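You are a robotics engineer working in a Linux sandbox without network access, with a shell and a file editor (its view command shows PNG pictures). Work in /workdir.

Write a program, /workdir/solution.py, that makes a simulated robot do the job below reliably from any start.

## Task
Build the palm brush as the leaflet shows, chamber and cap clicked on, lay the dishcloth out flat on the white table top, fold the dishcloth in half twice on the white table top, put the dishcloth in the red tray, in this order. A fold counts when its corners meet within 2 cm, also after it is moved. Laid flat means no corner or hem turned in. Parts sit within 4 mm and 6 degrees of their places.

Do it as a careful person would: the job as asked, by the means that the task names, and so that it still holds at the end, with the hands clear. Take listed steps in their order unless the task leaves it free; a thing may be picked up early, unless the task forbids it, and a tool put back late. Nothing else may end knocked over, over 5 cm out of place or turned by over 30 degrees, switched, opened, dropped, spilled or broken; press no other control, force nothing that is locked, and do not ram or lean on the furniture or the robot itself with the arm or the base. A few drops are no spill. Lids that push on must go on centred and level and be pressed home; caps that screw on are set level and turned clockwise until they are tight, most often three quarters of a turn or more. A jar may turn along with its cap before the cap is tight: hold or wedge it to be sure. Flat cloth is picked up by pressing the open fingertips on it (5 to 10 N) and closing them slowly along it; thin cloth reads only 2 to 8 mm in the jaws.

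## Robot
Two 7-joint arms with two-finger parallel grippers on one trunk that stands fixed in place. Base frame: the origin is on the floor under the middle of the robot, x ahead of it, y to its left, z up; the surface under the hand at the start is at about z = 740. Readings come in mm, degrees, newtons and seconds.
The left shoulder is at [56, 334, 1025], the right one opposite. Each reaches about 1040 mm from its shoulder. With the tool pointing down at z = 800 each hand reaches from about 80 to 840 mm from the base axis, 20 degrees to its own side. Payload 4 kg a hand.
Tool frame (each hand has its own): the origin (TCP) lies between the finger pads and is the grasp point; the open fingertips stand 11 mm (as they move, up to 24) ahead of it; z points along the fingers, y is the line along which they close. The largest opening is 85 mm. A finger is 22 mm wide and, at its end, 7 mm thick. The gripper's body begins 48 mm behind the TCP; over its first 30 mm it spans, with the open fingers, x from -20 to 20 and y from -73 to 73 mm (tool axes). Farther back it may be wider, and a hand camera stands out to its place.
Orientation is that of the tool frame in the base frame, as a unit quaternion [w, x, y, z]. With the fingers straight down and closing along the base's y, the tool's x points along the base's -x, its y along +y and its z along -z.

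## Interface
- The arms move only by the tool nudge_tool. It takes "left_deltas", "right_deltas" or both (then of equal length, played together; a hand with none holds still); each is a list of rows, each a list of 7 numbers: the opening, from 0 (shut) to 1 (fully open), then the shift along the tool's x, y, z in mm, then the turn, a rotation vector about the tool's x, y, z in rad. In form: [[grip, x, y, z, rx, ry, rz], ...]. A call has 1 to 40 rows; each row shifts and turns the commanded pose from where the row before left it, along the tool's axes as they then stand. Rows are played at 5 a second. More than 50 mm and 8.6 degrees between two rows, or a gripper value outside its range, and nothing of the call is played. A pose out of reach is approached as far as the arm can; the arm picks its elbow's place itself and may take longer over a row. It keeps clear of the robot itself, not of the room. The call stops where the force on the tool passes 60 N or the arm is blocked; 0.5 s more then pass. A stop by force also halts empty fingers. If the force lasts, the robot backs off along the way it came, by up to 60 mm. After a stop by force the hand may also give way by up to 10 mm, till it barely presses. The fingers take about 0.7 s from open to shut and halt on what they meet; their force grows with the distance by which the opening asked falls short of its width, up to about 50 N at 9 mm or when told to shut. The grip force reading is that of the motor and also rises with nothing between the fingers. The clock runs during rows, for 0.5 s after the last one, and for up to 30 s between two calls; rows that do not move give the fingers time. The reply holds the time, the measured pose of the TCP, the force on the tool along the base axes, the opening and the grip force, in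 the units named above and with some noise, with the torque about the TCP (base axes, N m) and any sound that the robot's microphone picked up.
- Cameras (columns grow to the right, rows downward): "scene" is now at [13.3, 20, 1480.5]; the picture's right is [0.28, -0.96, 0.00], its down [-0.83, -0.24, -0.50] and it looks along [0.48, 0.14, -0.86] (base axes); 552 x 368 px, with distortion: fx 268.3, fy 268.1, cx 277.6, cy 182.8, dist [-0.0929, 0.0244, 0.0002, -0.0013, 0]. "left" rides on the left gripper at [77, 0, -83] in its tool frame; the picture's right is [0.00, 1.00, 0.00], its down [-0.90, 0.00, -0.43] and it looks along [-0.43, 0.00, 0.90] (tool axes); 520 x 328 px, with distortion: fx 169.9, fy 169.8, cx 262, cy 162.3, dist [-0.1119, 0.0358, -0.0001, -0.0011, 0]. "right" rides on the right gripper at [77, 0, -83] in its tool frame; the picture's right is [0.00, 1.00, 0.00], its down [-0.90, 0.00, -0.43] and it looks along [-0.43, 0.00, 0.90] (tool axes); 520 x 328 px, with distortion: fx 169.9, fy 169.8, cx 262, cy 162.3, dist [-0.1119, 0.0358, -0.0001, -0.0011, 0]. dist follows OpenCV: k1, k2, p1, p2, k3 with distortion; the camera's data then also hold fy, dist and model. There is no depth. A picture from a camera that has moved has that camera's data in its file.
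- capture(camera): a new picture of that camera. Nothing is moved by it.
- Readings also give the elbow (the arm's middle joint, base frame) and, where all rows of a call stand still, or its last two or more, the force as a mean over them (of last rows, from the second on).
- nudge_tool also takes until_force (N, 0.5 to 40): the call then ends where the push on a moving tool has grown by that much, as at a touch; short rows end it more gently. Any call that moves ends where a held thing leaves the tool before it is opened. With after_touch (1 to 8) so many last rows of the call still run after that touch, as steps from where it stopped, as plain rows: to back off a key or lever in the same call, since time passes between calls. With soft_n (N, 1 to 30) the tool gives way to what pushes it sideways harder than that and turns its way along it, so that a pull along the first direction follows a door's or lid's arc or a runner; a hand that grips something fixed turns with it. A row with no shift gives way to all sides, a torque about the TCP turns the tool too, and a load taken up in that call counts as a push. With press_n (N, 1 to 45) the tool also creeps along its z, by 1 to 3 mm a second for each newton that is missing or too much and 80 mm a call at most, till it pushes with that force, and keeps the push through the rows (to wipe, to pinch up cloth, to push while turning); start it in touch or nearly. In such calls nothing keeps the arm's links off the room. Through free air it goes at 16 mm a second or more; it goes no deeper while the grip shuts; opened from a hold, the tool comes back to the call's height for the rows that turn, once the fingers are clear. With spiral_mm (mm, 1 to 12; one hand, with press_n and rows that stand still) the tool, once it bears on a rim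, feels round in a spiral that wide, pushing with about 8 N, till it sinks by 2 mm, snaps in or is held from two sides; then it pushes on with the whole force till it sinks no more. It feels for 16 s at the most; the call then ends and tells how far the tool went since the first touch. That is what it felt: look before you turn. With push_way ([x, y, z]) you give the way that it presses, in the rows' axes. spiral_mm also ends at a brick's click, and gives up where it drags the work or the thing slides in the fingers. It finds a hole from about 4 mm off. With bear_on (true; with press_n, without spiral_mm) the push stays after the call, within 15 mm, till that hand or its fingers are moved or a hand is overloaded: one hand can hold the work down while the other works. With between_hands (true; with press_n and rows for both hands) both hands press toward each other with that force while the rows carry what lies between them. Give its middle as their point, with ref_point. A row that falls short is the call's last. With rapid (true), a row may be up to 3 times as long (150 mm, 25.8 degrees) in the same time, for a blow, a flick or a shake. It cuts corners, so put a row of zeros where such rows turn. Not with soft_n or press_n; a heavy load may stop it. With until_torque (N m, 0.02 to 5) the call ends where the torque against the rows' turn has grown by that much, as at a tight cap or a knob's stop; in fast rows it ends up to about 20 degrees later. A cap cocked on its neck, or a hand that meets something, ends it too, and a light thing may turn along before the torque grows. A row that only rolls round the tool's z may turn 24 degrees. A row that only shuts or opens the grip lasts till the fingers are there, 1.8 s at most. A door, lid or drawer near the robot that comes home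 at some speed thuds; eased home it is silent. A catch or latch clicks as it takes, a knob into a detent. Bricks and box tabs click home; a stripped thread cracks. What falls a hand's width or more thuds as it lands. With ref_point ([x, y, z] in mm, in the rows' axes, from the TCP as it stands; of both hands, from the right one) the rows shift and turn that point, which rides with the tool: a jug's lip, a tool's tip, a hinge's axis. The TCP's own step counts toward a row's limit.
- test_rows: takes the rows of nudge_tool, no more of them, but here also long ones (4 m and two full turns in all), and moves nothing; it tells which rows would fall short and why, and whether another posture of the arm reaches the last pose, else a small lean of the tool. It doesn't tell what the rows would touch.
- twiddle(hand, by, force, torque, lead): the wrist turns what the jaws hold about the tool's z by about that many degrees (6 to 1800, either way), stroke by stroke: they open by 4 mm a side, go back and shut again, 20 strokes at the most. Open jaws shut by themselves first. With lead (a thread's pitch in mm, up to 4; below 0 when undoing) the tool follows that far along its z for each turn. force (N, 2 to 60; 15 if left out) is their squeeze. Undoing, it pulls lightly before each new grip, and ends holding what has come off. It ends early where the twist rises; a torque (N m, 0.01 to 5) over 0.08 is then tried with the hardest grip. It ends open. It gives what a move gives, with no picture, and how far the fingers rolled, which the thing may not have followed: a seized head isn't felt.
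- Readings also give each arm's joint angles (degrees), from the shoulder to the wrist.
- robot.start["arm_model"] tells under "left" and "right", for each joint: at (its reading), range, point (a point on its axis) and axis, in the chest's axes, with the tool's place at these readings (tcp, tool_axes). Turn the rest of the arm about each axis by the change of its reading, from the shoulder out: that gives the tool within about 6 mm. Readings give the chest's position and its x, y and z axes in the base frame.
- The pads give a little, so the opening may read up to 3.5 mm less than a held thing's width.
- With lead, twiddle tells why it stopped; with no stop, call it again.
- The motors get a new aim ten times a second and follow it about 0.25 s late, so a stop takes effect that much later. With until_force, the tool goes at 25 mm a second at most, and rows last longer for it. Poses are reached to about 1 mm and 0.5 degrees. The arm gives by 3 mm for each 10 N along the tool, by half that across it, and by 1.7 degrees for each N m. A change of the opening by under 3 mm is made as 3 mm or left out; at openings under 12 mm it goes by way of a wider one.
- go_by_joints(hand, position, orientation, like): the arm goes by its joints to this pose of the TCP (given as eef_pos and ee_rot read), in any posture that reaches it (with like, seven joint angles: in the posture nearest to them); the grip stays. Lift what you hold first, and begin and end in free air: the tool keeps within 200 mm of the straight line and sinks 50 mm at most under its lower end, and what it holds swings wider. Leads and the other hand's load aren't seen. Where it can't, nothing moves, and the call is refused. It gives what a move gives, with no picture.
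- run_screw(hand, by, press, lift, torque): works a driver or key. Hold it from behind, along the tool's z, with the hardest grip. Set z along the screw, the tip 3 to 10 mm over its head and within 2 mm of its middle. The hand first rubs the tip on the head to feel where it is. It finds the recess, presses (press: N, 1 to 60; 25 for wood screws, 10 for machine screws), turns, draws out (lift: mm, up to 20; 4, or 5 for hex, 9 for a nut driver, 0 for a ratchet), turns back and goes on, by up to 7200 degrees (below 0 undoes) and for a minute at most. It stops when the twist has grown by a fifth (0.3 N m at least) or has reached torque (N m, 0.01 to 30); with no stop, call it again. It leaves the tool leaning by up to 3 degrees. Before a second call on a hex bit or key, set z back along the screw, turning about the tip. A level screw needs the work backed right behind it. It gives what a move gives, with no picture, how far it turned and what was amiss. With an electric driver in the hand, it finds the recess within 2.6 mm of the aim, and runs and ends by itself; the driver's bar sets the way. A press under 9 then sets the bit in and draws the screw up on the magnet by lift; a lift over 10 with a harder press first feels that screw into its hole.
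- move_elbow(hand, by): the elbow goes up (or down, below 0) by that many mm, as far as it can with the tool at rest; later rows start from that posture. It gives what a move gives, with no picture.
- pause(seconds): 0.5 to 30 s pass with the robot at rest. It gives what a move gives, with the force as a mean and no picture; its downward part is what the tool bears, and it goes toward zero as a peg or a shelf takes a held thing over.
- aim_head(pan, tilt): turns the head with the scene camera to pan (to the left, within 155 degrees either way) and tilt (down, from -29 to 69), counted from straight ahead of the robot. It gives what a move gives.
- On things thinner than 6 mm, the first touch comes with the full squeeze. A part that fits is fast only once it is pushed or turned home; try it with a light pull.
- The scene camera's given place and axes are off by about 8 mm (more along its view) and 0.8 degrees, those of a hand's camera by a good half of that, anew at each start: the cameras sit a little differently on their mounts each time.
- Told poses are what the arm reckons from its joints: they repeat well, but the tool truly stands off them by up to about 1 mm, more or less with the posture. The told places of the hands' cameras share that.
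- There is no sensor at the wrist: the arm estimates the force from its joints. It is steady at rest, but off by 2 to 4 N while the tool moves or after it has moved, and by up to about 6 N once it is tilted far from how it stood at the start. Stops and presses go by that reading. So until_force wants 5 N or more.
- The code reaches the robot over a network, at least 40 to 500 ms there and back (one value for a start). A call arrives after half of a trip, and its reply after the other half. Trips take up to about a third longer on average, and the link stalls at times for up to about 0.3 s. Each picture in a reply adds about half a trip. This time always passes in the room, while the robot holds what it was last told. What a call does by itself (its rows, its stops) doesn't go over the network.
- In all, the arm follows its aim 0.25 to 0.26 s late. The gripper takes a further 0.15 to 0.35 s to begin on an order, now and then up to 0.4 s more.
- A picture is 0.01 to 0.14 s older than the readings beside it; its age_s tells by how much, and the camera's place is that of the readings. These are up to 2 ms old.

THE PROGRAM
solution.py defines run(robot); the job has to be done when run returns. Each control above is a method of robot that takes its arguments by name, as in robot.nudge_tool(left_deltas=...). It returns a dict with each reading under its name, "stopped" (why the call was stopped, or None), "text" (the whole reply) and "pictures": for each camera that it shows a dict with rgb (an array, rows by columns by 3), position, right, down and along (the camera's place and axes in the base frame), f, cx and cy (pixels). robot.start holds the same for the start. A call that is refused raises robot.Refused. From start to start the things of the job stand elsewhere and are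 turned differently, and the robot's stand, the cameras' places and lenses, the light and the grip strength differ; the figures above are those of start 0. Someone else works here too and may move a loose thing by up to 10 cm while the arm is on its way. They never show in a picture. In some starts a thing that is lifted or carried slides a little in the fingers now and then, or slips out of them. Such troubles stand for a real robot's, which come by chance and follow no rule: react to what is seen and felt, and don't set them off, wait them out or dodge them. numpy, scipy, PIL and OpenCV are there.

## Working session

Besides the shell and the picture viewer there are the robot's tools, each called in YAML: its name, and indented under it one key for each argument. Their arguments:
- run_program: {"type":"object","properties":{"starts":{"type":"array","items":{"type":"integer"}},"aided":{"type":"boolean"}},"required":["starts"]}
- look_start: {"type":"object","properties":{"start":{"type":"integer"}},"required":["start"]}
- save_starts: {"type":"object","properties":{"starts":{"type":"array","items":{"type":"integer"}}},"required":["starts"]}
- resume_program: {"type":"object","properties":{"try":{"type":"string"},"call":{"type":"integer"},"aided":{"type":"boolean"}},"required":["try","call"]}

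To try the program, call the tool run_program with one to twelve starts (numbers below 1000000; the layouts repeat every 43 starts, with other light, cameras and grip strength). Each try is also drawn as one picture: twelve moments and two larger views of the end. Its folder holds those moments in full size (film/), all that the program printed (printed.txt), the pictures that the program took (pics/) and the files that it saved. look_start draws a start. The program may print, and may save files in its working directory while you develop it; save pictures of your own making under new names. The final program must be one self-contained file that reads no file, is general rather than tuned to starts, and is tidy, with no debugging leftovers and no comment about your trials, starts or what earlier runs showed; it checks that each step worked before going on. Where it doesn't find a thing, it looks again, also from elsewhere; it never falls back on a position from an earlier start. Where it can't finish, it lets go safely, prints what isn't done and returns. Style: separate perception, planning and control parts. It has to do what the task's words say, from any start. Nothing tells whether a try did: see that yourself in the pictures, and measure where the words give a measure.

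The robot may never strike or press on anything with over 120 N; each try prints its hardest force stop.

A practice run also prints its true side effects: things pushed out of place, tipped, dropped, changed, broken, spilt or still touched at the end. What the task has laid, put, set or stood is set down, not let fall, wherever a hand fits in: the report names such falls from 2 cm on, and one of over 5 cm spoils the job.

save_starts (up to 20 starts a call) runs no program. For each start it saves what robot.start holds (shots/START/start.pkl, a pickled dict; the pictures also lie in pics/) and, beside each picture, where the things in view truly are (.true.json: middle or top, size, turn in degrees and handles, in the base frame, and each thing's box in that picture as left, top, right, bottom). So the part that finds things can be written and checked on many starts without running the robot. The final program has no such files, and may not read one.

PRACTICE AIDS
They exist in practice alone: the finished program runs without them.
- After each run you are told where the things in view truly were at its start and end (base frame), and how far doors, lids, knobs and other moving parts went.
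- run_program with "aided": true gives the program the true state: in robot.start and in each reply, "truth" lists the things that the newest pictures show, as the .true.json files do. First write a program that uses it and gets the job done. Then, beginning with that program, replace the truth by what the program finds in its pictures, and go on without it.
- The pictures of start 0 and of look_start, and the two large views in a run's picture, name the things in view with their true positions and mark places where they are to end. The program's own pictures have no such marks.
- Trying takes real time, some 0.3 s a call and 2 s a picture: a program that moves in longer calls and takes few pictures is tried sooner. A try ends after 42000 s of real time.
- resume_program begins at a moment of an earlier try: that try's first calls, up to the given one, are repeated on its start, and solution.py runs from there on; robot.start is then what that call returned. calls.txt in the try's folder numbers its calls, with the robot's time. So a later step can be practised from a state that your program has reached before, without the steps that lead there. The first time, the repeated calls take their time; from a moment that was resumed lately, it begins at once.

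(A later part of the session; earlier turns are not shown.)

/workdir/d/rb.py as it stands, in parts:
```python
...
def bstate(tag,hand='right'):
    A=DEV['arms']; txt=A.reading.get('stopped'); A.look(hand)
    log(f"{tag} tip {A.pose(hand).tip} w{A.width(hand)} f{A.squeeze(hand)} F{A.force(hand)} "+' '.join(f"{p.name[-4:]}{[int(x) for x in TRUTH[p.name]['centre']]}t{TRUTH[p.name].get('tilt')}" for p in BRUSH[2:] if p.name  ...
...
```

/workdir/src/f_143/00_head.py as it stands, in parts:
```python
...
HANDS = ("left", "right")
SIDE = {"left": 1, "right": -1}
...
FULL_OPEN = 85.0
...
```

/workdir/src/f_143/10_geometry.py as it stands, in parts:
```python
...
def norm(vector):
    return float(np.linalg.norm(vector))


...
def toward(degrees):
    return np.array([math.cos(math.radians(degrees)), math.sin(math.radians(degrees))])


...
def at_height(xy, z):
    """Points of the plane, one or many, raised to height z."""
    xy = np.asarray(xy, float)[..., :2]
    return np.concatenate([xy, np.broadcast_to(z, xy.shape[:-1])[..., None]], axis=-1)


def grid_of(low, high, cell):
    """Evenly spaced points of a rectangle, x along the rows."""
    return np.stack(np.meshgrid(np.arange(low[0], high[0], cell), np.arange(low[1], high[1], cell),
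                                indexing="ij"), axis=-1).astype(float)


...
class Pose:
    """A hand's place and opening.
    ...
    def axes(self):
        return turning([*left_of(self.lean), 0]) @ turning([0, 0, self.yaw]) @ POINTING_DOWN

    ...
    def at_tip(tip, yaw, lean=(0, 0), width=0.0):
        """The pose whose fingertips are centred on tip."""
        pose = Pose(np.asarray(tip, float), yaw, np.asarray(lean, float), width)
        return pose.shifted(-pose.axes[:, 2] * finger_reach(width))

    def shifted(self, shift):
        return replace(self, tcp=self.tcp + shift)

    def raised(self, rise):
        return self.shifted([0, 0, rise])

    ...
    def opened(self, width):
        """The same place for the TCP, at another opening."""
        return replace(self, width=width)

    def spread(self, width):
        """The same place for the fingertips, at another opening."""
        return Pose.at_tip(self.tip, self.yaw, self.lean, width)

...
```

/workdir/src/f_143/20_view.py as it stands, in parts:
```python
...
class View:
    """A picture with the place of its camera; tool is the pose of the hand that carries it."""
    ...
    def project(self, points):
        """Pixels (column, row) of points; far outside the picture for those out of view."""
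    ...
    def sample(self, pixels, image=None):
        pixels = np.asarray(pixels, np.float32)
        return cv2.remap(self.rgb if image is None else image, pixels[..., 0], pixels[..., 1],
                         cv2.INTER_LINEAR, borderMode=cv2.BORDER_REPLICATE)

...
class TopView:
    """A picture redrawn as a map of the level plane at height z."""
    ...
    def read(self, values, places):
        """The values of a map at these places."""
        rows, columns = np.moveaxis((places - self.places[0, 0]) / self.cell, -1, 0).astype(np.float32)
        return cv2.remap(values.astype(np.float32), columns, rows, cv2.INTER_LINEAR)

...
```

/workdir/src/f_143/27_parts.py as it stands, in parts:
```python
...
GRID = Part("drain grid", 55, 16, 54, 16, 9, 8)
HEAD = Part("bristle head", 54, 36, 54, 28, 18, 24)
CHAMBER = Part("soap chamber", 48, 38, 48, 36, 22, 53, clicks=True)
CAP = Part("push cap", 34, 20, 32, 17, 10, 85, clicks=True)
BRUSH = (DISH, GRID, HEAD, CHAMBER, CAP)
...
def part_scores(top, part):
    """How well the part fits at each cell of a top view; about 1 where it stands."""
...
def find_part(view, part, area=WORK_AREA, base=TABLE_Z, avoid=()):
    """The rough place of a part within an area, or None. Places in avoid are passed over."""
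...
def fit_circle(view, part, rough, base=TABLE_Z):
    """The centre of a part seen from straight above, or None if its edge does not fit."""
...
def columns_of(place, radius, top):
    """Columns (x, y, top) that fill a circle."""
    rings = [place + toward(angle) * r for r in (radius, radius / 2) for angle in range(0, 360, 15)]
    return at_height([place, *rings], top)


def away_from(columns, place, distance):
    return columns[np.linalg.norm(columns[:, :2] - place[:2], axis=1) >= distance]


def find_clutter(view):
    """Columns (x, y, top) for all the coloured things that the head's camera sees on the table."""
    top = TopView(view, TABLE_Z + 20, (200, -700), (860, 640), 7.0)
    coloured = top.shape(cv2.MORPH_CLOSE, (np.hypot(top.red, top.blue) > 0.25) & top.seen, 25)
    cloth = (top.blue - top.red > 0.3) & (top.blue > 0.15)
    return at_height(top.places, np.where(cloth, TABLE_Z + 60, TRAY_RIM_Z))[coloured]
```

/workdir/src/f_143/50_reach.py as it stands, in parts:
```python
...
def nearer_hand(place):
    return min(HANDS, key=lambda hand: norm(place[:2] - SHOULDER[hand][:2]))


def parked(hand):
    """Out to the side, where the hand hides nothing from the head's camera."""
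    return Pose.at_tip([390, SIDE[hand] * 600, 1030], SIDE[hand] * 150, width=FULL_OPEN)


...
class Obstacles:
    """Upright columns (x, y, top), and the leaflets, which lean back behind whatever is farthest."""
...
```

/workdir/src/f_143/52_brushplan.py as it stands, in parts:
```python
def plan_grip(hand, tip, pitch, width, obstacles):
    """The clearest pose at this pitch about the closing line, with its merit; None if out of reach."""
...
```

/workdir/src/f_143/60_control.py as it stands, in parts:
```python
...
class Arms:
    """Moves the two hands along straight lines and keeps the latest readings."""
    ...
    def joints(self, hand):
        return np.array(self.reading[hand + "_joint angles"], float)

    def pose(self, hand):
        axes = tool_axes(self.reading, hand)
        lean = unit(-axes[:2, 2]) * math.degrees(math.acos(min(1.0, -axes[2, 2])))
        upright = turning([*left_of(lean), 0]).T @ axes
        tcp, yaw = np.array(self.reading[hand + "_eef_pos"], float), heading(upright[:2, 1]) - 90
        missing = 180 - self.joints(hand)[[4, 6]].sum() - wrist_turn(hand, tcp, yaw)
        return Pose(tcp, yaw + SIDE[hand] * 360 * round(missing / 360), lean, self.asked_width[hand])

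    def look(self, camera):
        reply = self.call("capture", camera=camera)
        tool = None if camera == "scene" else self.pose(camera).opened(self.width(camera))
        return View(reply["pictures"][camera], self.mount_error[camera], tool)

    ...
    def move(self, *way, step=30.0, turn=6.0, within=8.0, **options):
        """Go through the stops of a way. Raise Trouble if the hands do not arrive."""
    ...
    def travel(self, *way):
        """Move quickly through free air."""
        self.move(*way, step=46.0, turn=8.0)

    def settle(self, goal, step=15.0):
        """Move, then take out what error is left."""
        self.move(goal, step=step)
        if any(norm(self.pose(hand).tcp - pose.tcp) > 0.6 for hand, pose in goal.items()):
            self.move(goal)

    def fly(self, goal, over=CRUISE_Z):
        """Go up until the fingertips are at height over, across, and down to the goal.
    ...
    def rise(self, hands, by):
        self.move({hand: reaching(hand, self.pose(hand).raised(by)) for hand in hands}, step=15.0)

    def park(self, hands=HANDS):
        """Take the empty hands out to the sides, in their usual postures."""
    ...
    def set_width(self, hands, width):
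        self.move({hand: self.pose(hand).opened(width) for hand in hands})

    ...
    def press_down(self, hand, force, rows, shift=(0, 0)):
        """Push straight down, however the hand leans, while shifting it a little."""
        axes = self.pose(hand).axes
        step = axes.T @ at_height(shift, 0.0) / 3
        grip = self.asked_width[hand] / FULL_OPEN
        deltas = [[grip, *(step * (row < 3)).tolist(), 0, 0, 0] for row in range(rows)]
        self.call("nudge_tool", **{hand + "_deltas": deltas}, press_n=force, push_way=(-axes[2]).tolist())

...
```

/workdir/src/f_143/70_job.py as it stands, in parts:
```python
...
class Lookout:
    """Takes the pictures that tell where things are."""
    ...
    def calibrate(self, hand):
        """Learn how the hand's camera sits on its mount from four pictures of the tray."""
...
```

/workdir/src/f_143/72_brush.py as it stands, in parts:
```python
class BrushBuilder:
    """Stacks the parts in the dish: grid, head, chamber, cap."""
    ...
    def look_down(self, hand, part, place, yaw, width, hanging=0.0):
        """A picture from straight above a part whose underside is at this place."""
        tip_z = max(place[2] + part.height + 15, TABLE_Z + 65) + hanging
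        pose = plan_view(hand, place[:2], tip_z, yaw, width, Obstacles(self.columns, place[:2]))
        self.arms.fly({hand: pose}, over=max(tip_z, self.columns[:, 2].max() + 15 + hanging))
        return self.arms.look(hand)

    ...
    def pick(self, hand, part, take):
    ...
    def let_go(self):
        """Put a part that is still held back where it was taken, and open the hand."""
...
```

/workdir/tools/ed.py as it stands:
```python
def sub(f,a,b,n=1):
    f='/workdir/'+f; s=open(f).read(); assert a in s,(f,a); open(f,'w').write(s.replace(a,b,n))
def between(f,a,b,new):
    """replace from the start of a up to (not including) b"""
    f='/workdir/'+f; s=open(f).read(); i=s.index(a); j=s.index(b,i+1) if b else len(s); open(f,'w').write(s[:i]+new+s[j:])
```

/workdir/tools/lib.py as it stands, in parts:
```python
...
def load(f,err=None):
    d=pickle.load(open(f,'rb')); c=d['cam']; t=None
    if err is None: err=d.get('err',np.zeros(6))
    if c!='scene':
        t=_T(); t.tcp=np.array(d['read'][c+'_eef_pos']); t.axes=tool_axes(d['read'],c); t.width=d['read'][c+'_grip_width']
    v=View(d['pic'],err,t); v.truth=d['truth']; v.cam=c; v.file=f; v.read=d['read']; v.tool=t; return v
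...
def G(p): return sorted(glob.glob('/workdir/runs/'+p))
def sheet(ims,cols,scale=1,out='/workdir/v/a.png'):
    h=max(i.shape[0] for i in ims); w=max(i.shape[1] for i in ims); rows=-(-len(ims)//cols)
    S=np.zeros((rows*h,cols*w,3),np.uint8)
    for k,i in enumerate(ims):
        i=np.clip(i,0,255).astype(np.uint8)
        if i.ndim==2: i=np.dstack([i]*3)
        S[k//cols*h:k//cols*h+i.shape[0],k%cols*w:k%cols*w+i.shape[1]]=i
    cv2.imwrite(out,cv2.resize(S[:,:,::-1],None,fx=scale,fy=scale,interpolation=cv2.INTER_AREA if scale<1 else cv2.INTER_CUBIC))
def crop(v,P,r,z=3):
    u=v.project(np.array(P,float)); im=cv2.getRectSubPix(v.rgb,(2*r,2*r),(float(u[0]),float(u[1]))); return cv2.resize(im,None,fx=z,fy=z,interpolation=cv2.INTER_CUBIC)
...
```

View /workdir/v/a.png

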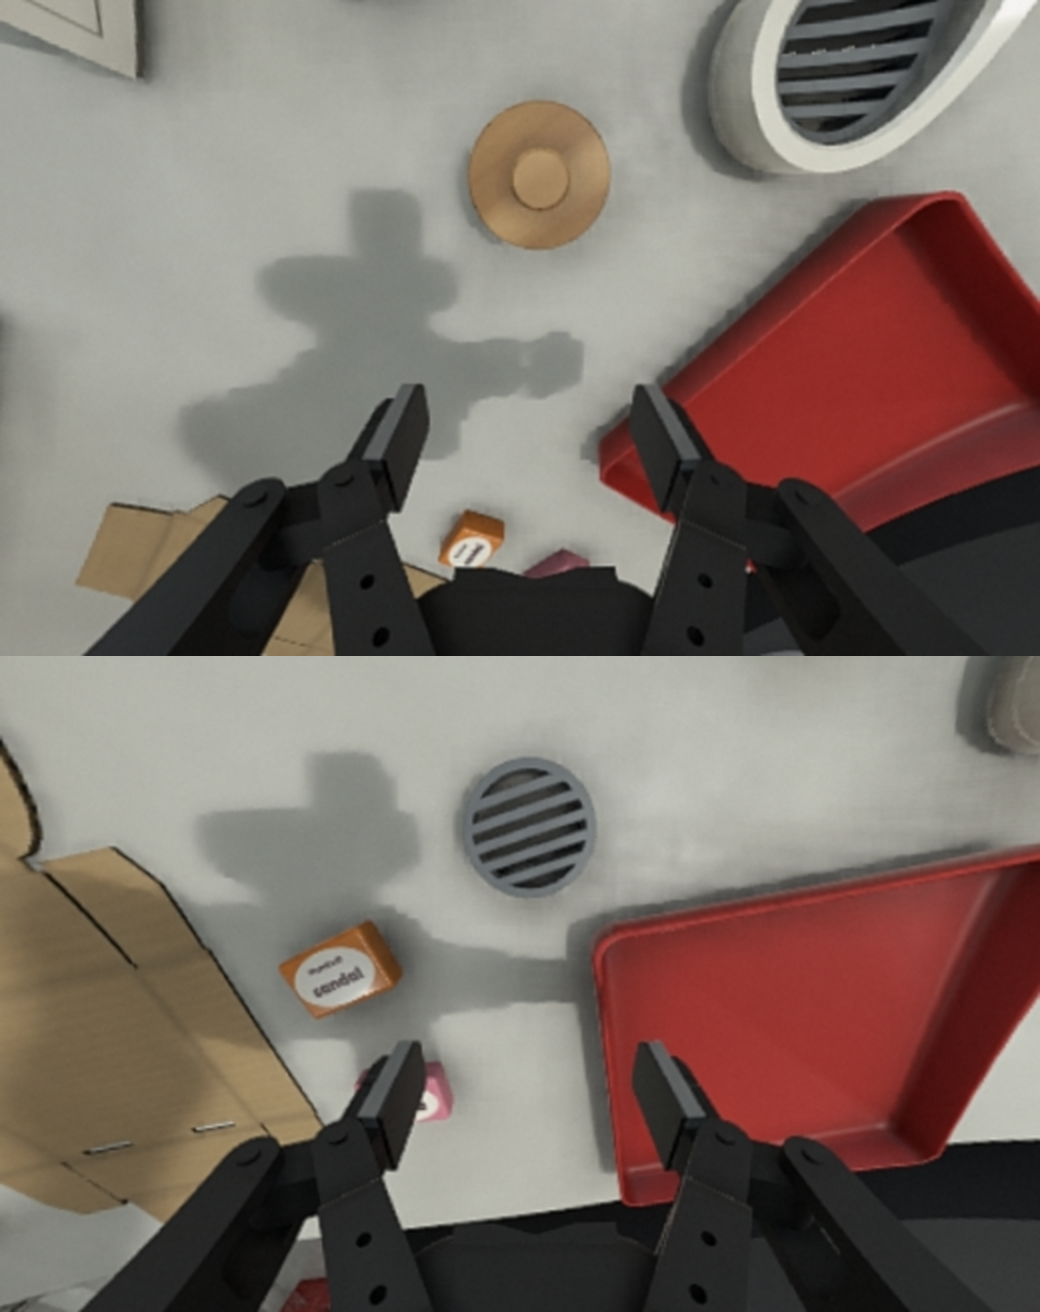

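```bash
cd /workdir && python - <<'P'
import sys; sys.path.insert(0,'tools')
from ed import *
open('f/52_brushplan.py','a').write('''

def plan_handover(giver, take, middle, tilt):
    """The poses at which a fallen part goes from hand to hand, so that the second hand has it by an end.

    The giver took it at take, with its middle at middle and its axis tilted about the closing line.
    The second hand's fingertips are at the part's middle, across those of the first.
    """
    place, side = np.array([450.0, 0.0, 970.0]), SIDE[giver]
    giving = Pose(place, side * 270, toward(side * 270) * (take.lean @ toward(take.yaw) - tilt / 2), take.width)
    giving = giving.shifted(giving.axes @ take.axes.T @ (take.tcp - middle))
    return giving, Pose.at_tip(place, -side * 180, [0, -side * tilt / 2])
''')
P
cat > d/v.py <<'P'
def other(h): return HANDS[h=='left']
def shots(B,part,hand,tag):
    A=B.arms; A.park(); A.look('scene'); t=TRUTH[part.name]; p=np.array(t['centre'][:2])
    B.look_down(hand,part,at_height(p,740.),parked(hand).yaw,FULL_OPEN)
    log(f"{tag} {part.name} {np.array(t['centre'])} tilt {t.get('tilt')}")
def flip(B,part):
    A=B.arms; A.park(); A.look('scene'); src=at_height(np.array(TRUTH[part.name]['centre'][:2]),740.)
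    B.columns=np.vstack([columns_of(np.array(TRUTH[p.name]['centre'][:2]),p.diameter/2,740+p.height) for p in BRUSH if p is not part])
    g=nearer_hand(src); t=other(g); w=part.diameter; ob=Obstacles(B.columns,src[:2])
    take=plan_grip(g,src+[0,0,4],0,w+22,ob)[0]; put=plan_grip(t,src+[0,0,8],0,w+22,ob)[0]
    A.fly({g:take.raised(60)}); B.pick(g,part,take); take=A.pose(g)
    giving,taking=plan_handover(g,take,src+[0,0,part.height/2],180)
    taking=taking.shifted(taking.axes[:,2]*(part.height/2-8)).spread(w)
    up=lambda h,p:Pose.at_tip(p.tip+[0,SIDE[h]*130,0],p.yaw,width=p.width)
    A.fly({g:up(g,giving),t:up(t,taking.opened(w+14))})
    A.travel({g:giving,t:taking.opened(w+14).shifted(-taking.axes[:,2]*70)}); bstate('before',t)
    A.settle({g:giving,t:taking.opened(w+14)},step=10.); bstate('in',t); A.look('scene')
    A.set_width([t],w-9); A.set_width([t],w-9); bstate('both',t)
    A.set_width([g],w+14); giving=giving.opened(w+14); taking=taking.opened(w-9)
    A.move({g:giving.shifted(-giving.axes[:,2]*70)},step=15.); bstate('given',t)
    A.travel({g:up(g,giving),t:up(t,taking)}); A.park([g])
    B.held=t,put.spread(w); B.let_go()
    shots(B,part,t,'flipped')
def run(robot):
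    A=Arms(Spy(robot)); L=Lookout(A)
    for h in HANDS: L.calibrate(h)
    B=BrushBuilder(A,L); log('calibrated')
    try:
        for p in (CAP,CHAMBER,HEAD,GRID): flip(B,p)
    except Trouble as t: log(f'trouble {t}')
P
python - <<'P'
import json,glob,numpy as np
for k in range(43):
    T={}
    for f in glob.glob(f'/workdir/shots/{k}/**/*.true.json',recursive=True):
        t=json.load(open(f)); T.update({x['name']:x for x in (t['things'] if isinstance(t,dict) else t)})
    try: P=np.array([T[n]['centre'][:2] for n in('drain grid','bristle head','soap chamber','push cap')])
    except KeyError: continue
    d=max(np.hypot(P[:,0]-60,np.abs(P[:,1])+330))
    if d<790: print(k,int(d),P.astype(int).tolist())
P
```

```text
1 759 [[545, 207], [620, 84], [722, 43], [693, -68]]
11 744 [[531, 149], [622, 153], [654, 9], [541, 238]]
21 748 [[706, -21], [463, -87], [675, 97], [581, 93]]
23 774 [[683, -10], [650, 172], [567, 78], [548, 181]]
27 728 [[555, 148], [580, -83], [673, -64], [639, 84]]
31 760 [[577, 191], [696, 87], [610, -13], [447, 219]]
40 775 [[578, 12], [674, 144], [594, 148], [485, 209]]
```

```bash
cd /workdir && ./mk rb v
```

```text
(no output)
```

run_program:
  starts: [27]
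  aided: true

```text
start 27: the program crashed; ended at 142 s after 59 calls; force stops 0; side effects: none; picture: runs/144_start27/film.png
truly, at the start (base frame, mm): drip dish middle [586.0, 307.0, 756.0], turned 157.0 degrees; drain grid middle [555.0, 148.0, 748.0], turned 34.0 degrees; bristle head middle [580.0, -83.0, 758.0], turned -71.0 degrees; soap chamber middle [673.0, -64.0, 759.0], turned 173.0 degrees; push cap middle [639.0, 84.0, 750.0], turned 35.0 degrees; dishcloth middle [572.0, -280.0, 760.0], its own corners [[528.0, -221.0, 741.0], [527.0, -333.0, 741.0], [617.0, -345.0, 741.0], [595.0, -170.0, 741.0]], 29% lying open; white table top top [610.0, 150.0, 740.0], turned 90.0 degrees; set tray top [370.0, 0.0, 744.0], turned -69.0 degrees; sandal soap middle [455.0, 315.0, 749.0], turned -81.0 degrees; rose soap middle [370.0, 315.0, 749.0], turned -95.0 degrees; sampler box right back ear middle [511.0, 414.0, 741.0], turned to 0.0 degrees (shut 90.0, open 0.0); sampler box right side middle [422.0, 414.0, 741.0], turned to -0.0 degrees (shut 90.0, open 0.0); sampler box right front ear middle [332.0, 414.0, 741.0], turned to -0.0 degrees (shut 90.0, open 0.0); sampler box right lid wing middle [598.0, 425.0, 741.0], turned to 0.0 degrees (shut 90.0, open 0.0); red tray middle [370.0, 0.0, 754.0], turned -69.0 degrees; sampler box back wall middle [511.0, 520.0, 741.0], turned to -0.0 degrees (shut 90.0, open 0.0)
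truly, at the end (base frame, mm): drip dish middle [586.0, 307.0, 756.0], turned 157.0 degrees; drain grid middle [555.0, 148.0, 748.0], turned 34.0 degrees; bristle head middle [580.0, -83.0, 758.0], turned -71.0 degrees; soap chamber middle [673.0, -64.0, 759.0], turned 173.0 degrees; push cap middle [634.0, 91.0, 750.0], turned -112.0 degrees; dishcloth middle [572.0, -280.0, 760.0], its own corners [[528.0, -221.0, 741.0], [527.0, -333.0, 741.0], [617.0, -345.0, 741.0], [595.0, -170.0, 741.0]], 29% lying open; white table top top [610.0, 150.0, 740.0], turned 90.0 degrees; set tray top [370.0, 0.0, 744.0], turned -69.0 degrees; sampler box left side middle [422.0, 626.0, 741.0], turned to -0.0 degrees (shut 90.0, open 0.0); sampler box left front ear middle [332.0, 626.0, 741.0], turned to -0.0 degrees (shut 90.0, open 0.0); sampler box middle [422.0, 520.0, 741.0], turned -90.0 degrees; sampler box front wall middle [333.0, 520.0, 741.0], turned to -0.0 degrees (shut 90.0, open 0.0); neem soap middle [415.0, 725.0, 749.0], turned -88.0 degrees; sampler box wall top middle [305.0, 520.0, 741.0], turned to -0.0 degrees (shut 90.0, open 0.0); lemon soap middle [330.0, 725.0, 749.0], turned -102.0 degrees; sampler box left back ear middle [511.0, 626.0, 741.0], turned to 0.0 degrees (shut 90.0, open 0.0)
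truly, parts that move: sampler box right back ear turns from 90 (shut) to 0 (open) degrees: 0 at the start, 0 to 0 on the way, 0 at the end; sampler box right side turns from 90 (shut) to 0 (open) degrees: -0 at the start, -0 to -0 on the way, -0 at the end; sampler box right front ear turns from 90 (shut) to 0 (open) degrees: -0 at the start, -0 to -0 on the way, -0 at the end; sampler box right lid wing turns from 90 (shut) to 0 (open) degrees: 0 at the start, 0 to 0 on the way, 0 at the end; sampler box back wall turns from 90 (shut) to 0 (open) degrees: -0 at the start, -0 to -0 on the way, -0 at the end; sampler box left side turns from 90 (shut) to 0 (open) degrees: -0 at the start, -0 to -0 on the way, -0 at the end; sampler box left front ear turns from 90 (shut) to 0 (open) degrees: -0 at the start, -0 to -0 on the way, -0 at the end; sampler box front wall turns from 90 (shut) to 0 (open) degrees: -0 at the start, -0 to -0 on the way, -0 at the end
Traceback (most recent call last):
  File "solution.py", line 2416, in run
    for p in (CAP,CHAMBER,HEAD,GRID): flip(B,p)
                                      ~~~~^^^^^
  File "solution.py", line 2397, in flip
    take=plan_grip(g,src+[0,0,4],0,w+22,ob)[0]; put=plan_grip(t,src+[0,0,8],0,w+22,ob)[0]
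                                                    ~~~~~~~~~~~~~~~~~~~~~~~~~~~~~~~~~~^^^
TypeError: 'NoneType' object is not subscriptable
```

```bash
cd /workdir && cat runs/144_start27/log.txt | cut -c1-220
```

```text
59 c24 v12 calibrated
84 c35 v14 before tip [450.9 -70.5 971.6] w48.1 f0.1 F[2.2 0.9 6.6] head[580,-83,758]t0 mber[673,-64,759]t0  cap[449,-1,970]t90
88 c38 v15 in tip [449.4   0.4 970.4] w48.1 f0.1 F[ 2.7 -0.7  5.4] head[580,-83,758]t0 mber[673,-64,759]t0  cap[451,-1,970]t90
93 c42 v17 both tip [449.4   2.9 970.9] w34.0 f40.2 F[ 2.6 -1.   6.1] head[580,-83,758]t0 mber[673,-64,759]t0  cap[451,0,970]t90
98 c45 v18 given tip [449.5   2.9 970.6] w34.0 f40.2 F[ 2.3 -0.6  5.2] head[580,-83,758]t0 mber[673,-64,759]t0  cap[451,0,970]t90
113 c49 v18   by joints g l [-84,43,-87,86,43,92,29]>[-41,17,-2,87,0,76,69]
136 c57 v20 flipped push cap [634.  91. 750.] tilt 180
```

```bash
cd /workdir && python - <<'P'
import sys; sys.path.insert(0,'tools')
from ed import *
sub('d/v.py','def flip(B,part):','def flip(B,part,tilt=180):')
between('d/v.py','    take=plan_grip','def run(robot)','''    take=next(filter(None,(plan_grip(g,src+[0,0,4+.2*abs(p)],p,w+22,ob) for p in (0,6,-6,12,-12))))[0]
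    cols=np.vstack([B.columns,away_from(find_clutter(A.look('scene')),src,50)])
    spot=max(grid_of((420,-150),(621,151),10.).reshape(-1,2),key=lambda p:np.linalg.norm(cols[:,:2]-p,axis=1).min()*(plan_grip(t,at_height(p,748.),0,w+22,ob) is not None))
    w2,h2=(w,part.height) if tilt==180 else (part.height,w); low=8 if tilt==180 else h2/2-10
    put=plan_grip(t,at_height(spot,740.+low),0,w2+22,Obstacles(cols,spot))[0]
    A.fly({g:take.raised(60)}); B.pick(g,part,take); take=A.pose(g)
    giving,taking=plan_handover(g,take,src+[0,0,part.height/2],tilt)
    taking=taking.shifted(taking.axes[:,2]*(h2/2-low)).spread(w2)
    up=lambda h,p:Pose.at_tip(p.tip+[0,SIDE[h]*130,0],p.yaw,width=p.width)
    A.fly({g:up(g,giving),t:up(t,taking.opened(w2+14))})
    A.travel({g:giving,t:taking.opened(w2+14).shifted(-taking.axes[:,2]*70)})
    A.settle({g:giving,t:taking.opened(w2+14)},step=10.); bstate('in',t)
    A.set_width([t],w2-9); A.set_width([t],w2-9)
    A.set_width([g],w+14); giving=giving.opened(w+14); taking=taking.opened(w2-9)
    A.move({g:giving.shifted(-giving.axes[:,2]*70)},step=15.); bstate('given',t)
    A.travel({g:up(g,giving),t:up(t,taking)}); log(str([A.joints(h) for h in HANDS])); A.park([g])
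    put=put.spread(w2).opened(w2-9); A.fly({t:put.raised(20)}); A.press_down(t,7,12); bstate(f'down {spot}',t)
    A.set_width([t],w2+16); A.rise([t],50)
    shots(B,part,t,'flipped')
''')
between('d/v.py','def run(robot)',None,'''SRC='144'
def experiment(B):
    for p in (CHAMBER,HEAD,GRID): flip(B,p)
    for p in (CAP,CHAMBER,HEAD): flip(B,p,90)
''')
P
./mk rb v
```

```text
(no output)
```

resume_program:
  try: "144_start27"
  call: 59
  aided: true

```text
start 27: the program ran to its end; ended at 593 s after 186 calls; force stops 0; side effects: none; picture: runs/145_start27/film.png
truly, at the start (base frame, mm): drip dish middle [586.0, 307.0, 756.0], turned 157.0 degrees; drain grid middle [555.0, 148.0, 748.0], turned 34.0 degrees; bristle head middle [580.0, -83.0, 758.0], turned -71.0 degrees; soap chamber middle [673.0, -64.0, 759.0], turned 173.0 degrees; push cap middle [639.0, 84.0, 750.0], turned 35.0 degrees; dishcloth middle [572.0, -280.0, 760.0], its own corners [[528.0, -221.0, 741.0], [527.0, -333.0, 741.0], [617.0, -345.0, 741.0], [595.0, -170.0, 741.0]], 29% lying open; white table top top [610.0, 150.0, 740.0], turned 90.0 degrees; set tray top [370.0, 0.0, 744.0], turned -69.0 degrees; sandal soap middle [455.0, 315.0, 749.0], turned -81.0 degrees; rose soap middle [370.0, 315.0, 749.0], turned -95.0 degrees; sampler box right back ear middle [511.0, 414.0, 741.0], turned to 0.0 degrees (shut 90.0, open 0.0); sampler box right side middle [422.0, 414.0, 741.0], turned to -0.0 degrees (shut 90.0, open 0.0); sampler box right front ear middle [332.0, 414.0, 741.0], turned to -0.0 degrees (shut 90.0, open 0.0); sampler box right lid wing middle [598.0, 425.0, 741.0], turned to 0.0 degrees (shut 90.0, open 0.0); red tray middle [370.0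, 0.0, 754.0], turned -69.0 degrees; sampler box back wall middle [511.0, 520.0, 741.0], turned to -0.0 degrees (shut 90.0, open 0.0)
truly, at the end (base frame, mm): drip dish middle [586.0, 307.0, 756.0], turned 157.0 degrees; drain grid middle [531.0, 149.0, 748.0], turned -97.0 degrees; bristle head middle [624.0, -86.0, 767.0], turned -66.0 degrees; soap chamber middle [549.0, 39.0, 763.0], turned -113.0 degrees; push cap middle [499.0, -155.0, 757.0], turned 54.0 degrees; dishcloth middle [572.0, -280.0, 760.0], its own corners [[528.0, -221.0, 741.0], [527.0, -333.0, 741.0], [617.0, -345.0, 741.0], [595.0, -170.0, 741.0]], 29% lying open; white table top top [610.0, 150.0, 740.0], turned 90.0 degrees; set tray top [370.0, 0.0, 744.0], turned -69.0 degrees; red tray middle [370.0, 0.0, 754.0], turned -69.0 degrees; brush leaflet middle [852.0, 28.0, 873.0], turned -100.0 degrees; sweeper cover middle [580.0, -680.0, 757.0], turned -90.0 degrees; sandal soap middle [455.0, 315.0, 749.0], turned -81.0 degrees; rose soap middle [370.0, 315.0, 749.0], turned -95.0 degrees; dust pan middle [705.0, -680.0, 756.0], turned -90.0 degrees
truly, parts that move: sampler box right back ear turns from 90 (shut) to 0 (open) degrees: 0 at the start, 0 to 0 on the way, 0 at the end; sampler box right side turns from 90 (shut) to 0 (open) degrees: -0 at the start, -0 to -0 on the way, -0 at the end; sampler box right front ear turns from 90 (shut) to 0 (open) degrees: -0 at the start, -0 to -0 on the way, -0 at the end; sampler box right lid wing turns from 90 (shut) to 0 (open) degrees: 0 at the start, 0 to 0 on the way, 0 at the end; sampler box back wall turns from 90 (shut) to 0 (open) degrees: -0 at the start, -0 to -0 on the way, -0 at the end; sampler box left side turns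 from 90 (shut) to 0 (open) degrees: -0 at the start, -0 to -0 on the way, -0 at the end; sampler box left front ear turns from 90 (shut) to 0 (open) degrees: -0 at the start, -0 to -0 on the way, -0 at the end; sampler box front wall turns from 90 (shut) to 0 (open) degrees: -0 at the start, -0 to -0 on the way, -0 at the end
```

```bash
cd /workdir && cat runs/145_start27/log.txt | cut -c1-220
```

```text
175 c14 v3 in tip [450.4  -7.5 969. ] w64.0 f0.0 F[ 2.4 -0.5 -1. ] head[580,-83,758]t0 mber[451,0,969]t90  cap[634,91,750]t180
182 c19 v4 given tip [450.6 -10.7 969. ] w46.4 f34.2 F[ 3.1 -0.7 -0.8] head[580,-83,758]t0 mber[451,0,969]t90  cap[634,91,750]t180
187 c20 v4 [array([ 18.6,  22.1, -14.1,  89.7,   5.7,  68.9, -33.8]), array([  16.6,   22.2,  -17.1,   90.6,    7.2,   67.8, -124.9])]
197 c23 v4   by joints g r [-84,43,-87,86,43,92,29]>[-42,17,-2,87,1,76,69]
204 c26 v5 down [560.  20.] tip [560.1  18.9 748.2] w46.4 f33.7 F[-1.3  0.2  7.1] head[580,-83,758]t0 mber[560,18,759]t180  cap[634,91,750]t180
219 c32 v7 flipped soap chamber [560.  18. 759.] tilt 180
256 c46 v10 in tip [449.6  -7.2 970.4] w67.6 f0.1 F[ 1.4  0.3 -1.3] head[580,-83,758]t0 mber[560,18,759]t180  cap[634,91,750]t180
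264 c51 v11 given tip [449.8 -11.9 970.3] w53.1 f39.9 F[ 1.4  0.2 -1.3] head[580,-83,758]t0 mber[560,18,759]t180  cap[634,91,750]t180
268 c52 v11 [array([ 14.8,  22.8, -19.6,  89.4,   8.1,  69.5, -35.8]), array([  39.4,   21.2,   15.8,   92.1,   -6.3,   67.3, -112.3])]
280 c56 v12 down [620. -90.] tip [620.3 -91.1 746. ] w53.1 f39.9 F[-1.2  1.5  7.2] head[580,-83,758]t0 mber[560,18,759]t180  cap[634,91,750]t180
296 c62 v14 flipped bristle head [580. -83. 758.] tilt 0
330 c76 v17 in tip [450.5  -3.6 969.9] w68.9 f0.0 F[1.9 0.1 4.1] head[580,-83,758]t0 mber[560,18,759]t180  cap[634,91,750]t180
338 c81 v18 given tip [450.5   1.4 969.9] w54.4 f39.3 F[2.5 0.3 4. ] head[580,-83,758]t0 mber[560,18,759]t180  cap[634,91,750]t180
342 c82 v18 [array([  31.5,   20.8,    6.7,   92.1,   -2.8,   67.3, -114.1]), array([  7.2,  23.5, -28.8,  90.4,  11.9,  69.4, -38.5])]
354 c86 v19 down [530. 150.] tip [529.9 150.5 748.5] w54.4 f39.8 F[-0.1 -0.2  3.1] head[580,-83,758]t0 mber[560,18,759]t180  cap[634,91,750]t180
370 c92 v21 flipped drain grid [555. 148. 748.] tilt 0
404 c106 v24 in tip [450.9   6.6 964.2] w33.6 f0.1 F[1.4 2.4 4.4] head[580,-83,758]t0 mber[560,18,759]t180  cap[634,91,750]t180
411 c111 v25 given tip [449.6   7.2 963.5] w19.9 f40.7 F[1.  2.3 4.1] head[580,-83,758]t0 mber[560,18,759]t180  cap[634,91,750]t180
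414 c112 v25 [array([   9.9,   23.3,  -24.8,   90.6,   10. ,   68.5, -126.5]), array([  8.1,  23.8, -28.5,  91. ,  12.1,  68.1, -39.1])]
424 c115 v25   by joints g l [-84,43,-88,86,43,91,29]>[-41,17,-2,88,1,76,69]
431 c118 v26 down [ 500. -150.] tip [ 500.6 -150.6  751.1] w19.9 f41.2 F[0.7 0.7 2.7] head[580,-83,758]t0 mber[560,18,759]t180  cap[634,91,750]t180
445 c124 v28 flipped push cap [634.  91. 750.] tilt 180
480 c139 v31 in tip [450.5   5.4 964.9] w53.1 f0.1 F[1.4 0.9 4.2] head[621,-92,758]t180 mber[449,1,969]t135  cap[499,-155,757]t90
488 c144 v32 given tip [450.4   7.6 962.6] w38.0 f49.7 F[1.1 0.9 3.9] head[621,-92,758]t180 mber[449,1,969]t135  cap[499,-155,757]t90
491 c145 v32 [array([  37.6,   21.5,   13.7,   92.7,   -5.5,   66.4, -112.6]), array([  7.5,  24.2, -29.5,  90.7,  12.2,  68.4, -39.4])]
503 c149 v33 down [550.  40.] tip [549.5  40.8 755.1] w38.0 f49.5 F[0.6 1.5 0.2] head[621,-92,758]t180 mber[550,38,765]t90  cap[499,-155,757]t90
516 c155 v35 flipped soap chamber [549.  39. 763.] tilt 90
551 c169 v38 in tip [450.9  -5.6 964.9] w49.1 f0.1 F[ 0.3  0.6 -1.5] head[451,0,970]t135 mber[549,39,763]t90  cap[499,-155,757]t90
559 c174 v39 given tip [450.6  -7.4 962.9] w35.9 f39.6 F[ 0.9  0.5 -0.3] head[451,0,970]t135 mber[549,39,763]t90  cap[499,-155,757]t90
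562 c175 v39 [array([  7.5,  24.1, -29.6,  90.7,  12.4,  68.4, -39.4]), array([  20.7,   22. ,   -9.7,   92.1,    3.7,   66.1, -121.4])]
570 c177 v39   by joints m r [-80,29,-65,86,27,82,44]>[-40,17,-1,87,0,76,69]
577 c180 v40 down [620. -80.] tip [622.1 -79.6 756.5] w35.9 f40.2 F[-1.9  1.7  7. ] head[622,-80,767]t90 mber[549,39,763]t90  cap[499,-155,757]t90
592 c186 v42 flipped bristle head [624. -86. 767.] tilt 87
```

```bash
cd /workdir && python - <<'P'
exec(open('tools/lib.py').read())
ims=[]
L=[('144',19,20,[634,91,750]),('145',6,7,[560,18,759]),('145',13,14,[621,-92,758]),('145',20,21,[531,149,748]),('145',27,28,[499,-155,757]),('145',34,35,[549,39,763]),('145',41,42,[624,-86,767])]
parts=[CAP,CHAMBER,HEAD,GRID,CAP,CHAMBER,HEAD]
for (r,a,b,p),part in zip(L,parts):
    s=load(G(f'{r}_start27/v{a:03d}_*')[0]); v=load(G(f'{r}_start27/v{b:03d}_*')[0])
    ims+=[crop(v,p,50,3),crop(s,p,25,6)]
    p=np.array(p,float)
    sc=lambda w:part_scores(TopView(w,740+.6*part.height,p[:2]-70,p[:2]+70,2.5),part)[20:36,20:36].max()
    print(part.name,'scene',find_part(s,part),round(sc(s),2),'hand',round(sc(v),2),fit_circle(v,part,p[:2]))
sheet(ims,4)
P
```

```text
push cap scene [632.5  90. ] 0.97 hand 1.0 [633.4   91.73]
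soap chamber scene [560.   17.5] 0.95 hand 0.97 [557.33  13.71]
bristle head scene [612.5 -92.5] 0.73 hand 0.62 None
drain grid scene [527.5 150. ] 1.0 hand 0.87 [529.65 149.74]
push cap scene [ 502.5 -157.5] 0.94 hand 0.0 None
soap chamber scene [552.5  40. ] 0.97 hand 0.99 None
bristle head scene [630.  -87.5] 0.8 hand 0.79 None
```

View /workdir/v/a.png

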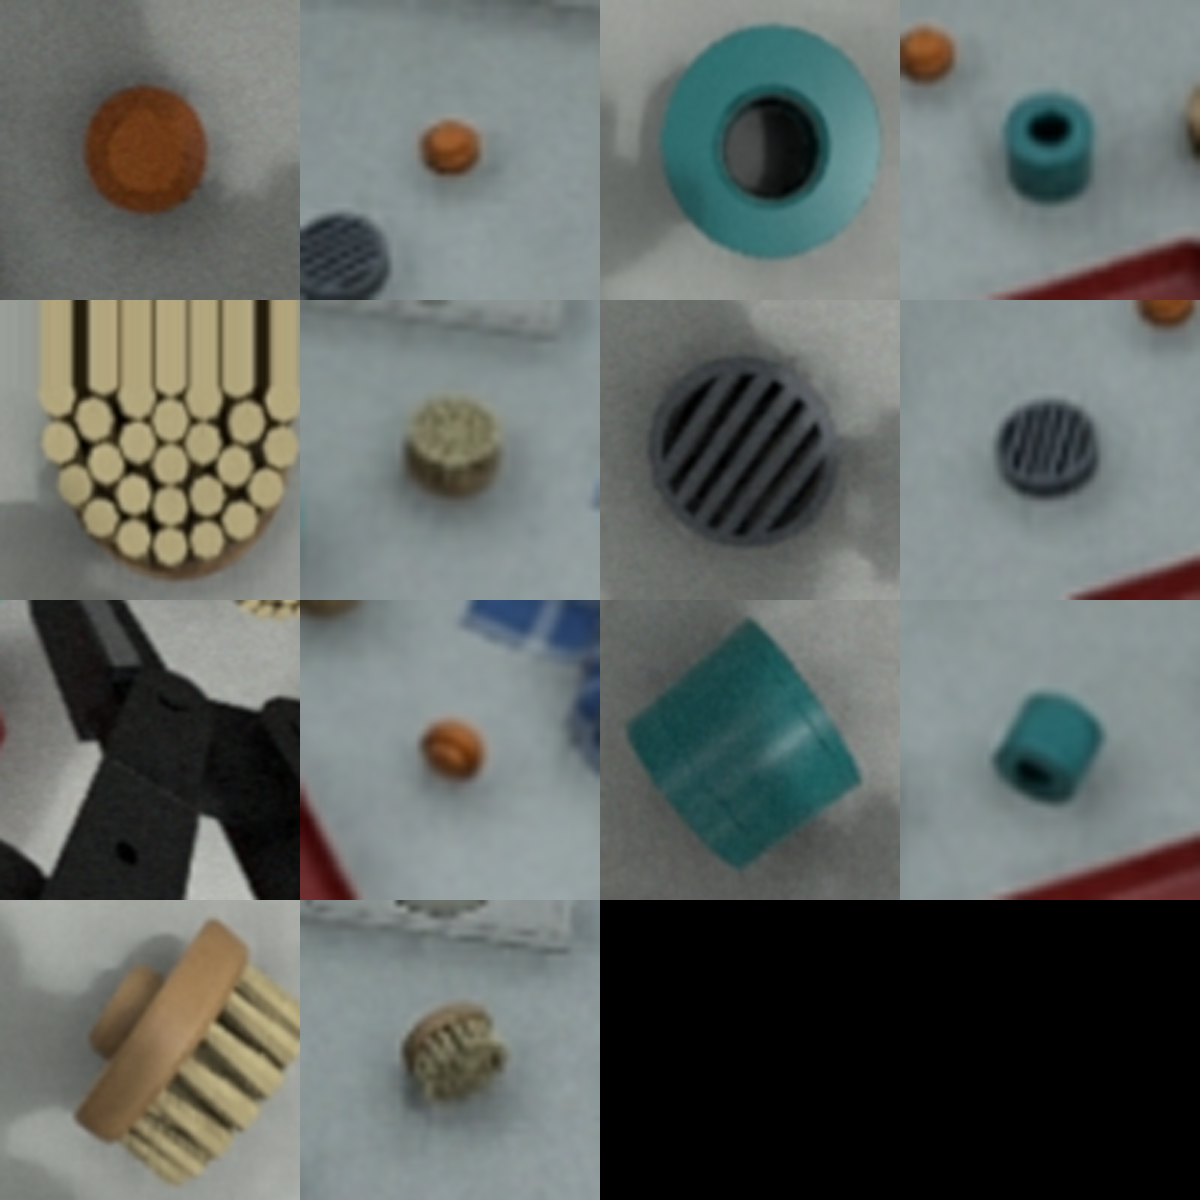

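```bash
cd /workdir && cat > /tmp/c.py <<'P'
exec(open('tools/lib.py').read())
import os,json
out=[]
for d in sorted(glob.glob('runs/1[23]*_start*')):
    if not os.path.exists(d+'/log.txt') or 'is in place' not in open(d+'/log.txt').read(): continue
    for f in sorted(glob.glob(d+'/v0[123]*_[lr]*.pkl')):
        D=pickle.load(open(f,'rb')); pos=np.array(D['pic']['position'])
        for p in BRUSH[1:]:
            t=D['truth'].get(p.name)
            if t and abs(t['centre'][2]-740-p.height/2)<1.5 and norm(pos[:2]-t['centre'][:2])<14 and pos[2]<960: out.append((p.name,f,t['centre']))
pickle.dump(out,open('/tmp/tops.pkl','wb')); print(len(out))
P
python /tmp/c.py; cat > /tmp/d.py <<'P'
exec(open('tools/lib.py').read())
import json
def png(n):
    j=json.load(open(f'runs/143_start130/pics/{n}.json')); j['rgb']=cv2.imread(f'runs/143_start130/pics/{n}.png')[:,:,::-1]; return View(j,np.zeros(6))
T=pickle.load(open('/tmp/tops.pkl','rb'))
def prof(v,part):
    r0=find_part(v,part,(v.position[:2]-25,v.position[:2]+25))
    c=None if r0 is None else fit_circle(v,part,r0)
    if c is None: return None
    R=np.arange(0,part.diameter/2+3,.5); o=np.array([toward(a) for a in range(0,360,5)])
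    return v.sample(v.project(at_height(c+R[:,None,None]*o,740+part.edge_height)),v.tints)
UP={p:[x for x in (prof(load(f),p) for n,f,c in T if n==p.name) if x is not None] for p in (CAP,CHAMBER)}
DN={CAP:[prof(png(n),CAP) for n in('139_right','156_left','183_right','209_right')]+[prof(load(G('144_start27/v020*')[0]),CAP)],CHAMBER:[prof(load(G('145_start27/v007*')[0]),CHAMBER)]}
pickle.dump(({p.name:v for p,v in UP.items()},{p.name:v for p,v in DN.items()}),open('/tmp/prof.pkl','wb'))
ims=[]
for p,ch,g in((CAP,2,500),(CHAMBER,2,150),(CHAMBER,0,300)):
    im=np.full((400,600,3),255,np.uint8)
    for S,col in((UP[p],(150,150,255)),(DN[p],(255,0,0))):
        for x in S:
            m=np.median(x[...,ch]-x[(16 if p is CAP else 36),:,ch],axis=1); cv2.polylines(im,[np.int32(np.c_[np.arange(len(m))*10,200-m*g])],0,col,1,16)
    for r in range(0,30,5): cv2.line(im,(r*20,0),(r*20,400),(200,200,200))
    ims.append(im)
sheet(ims,2)
P
python /tmp/d.py
```

```text
233
```

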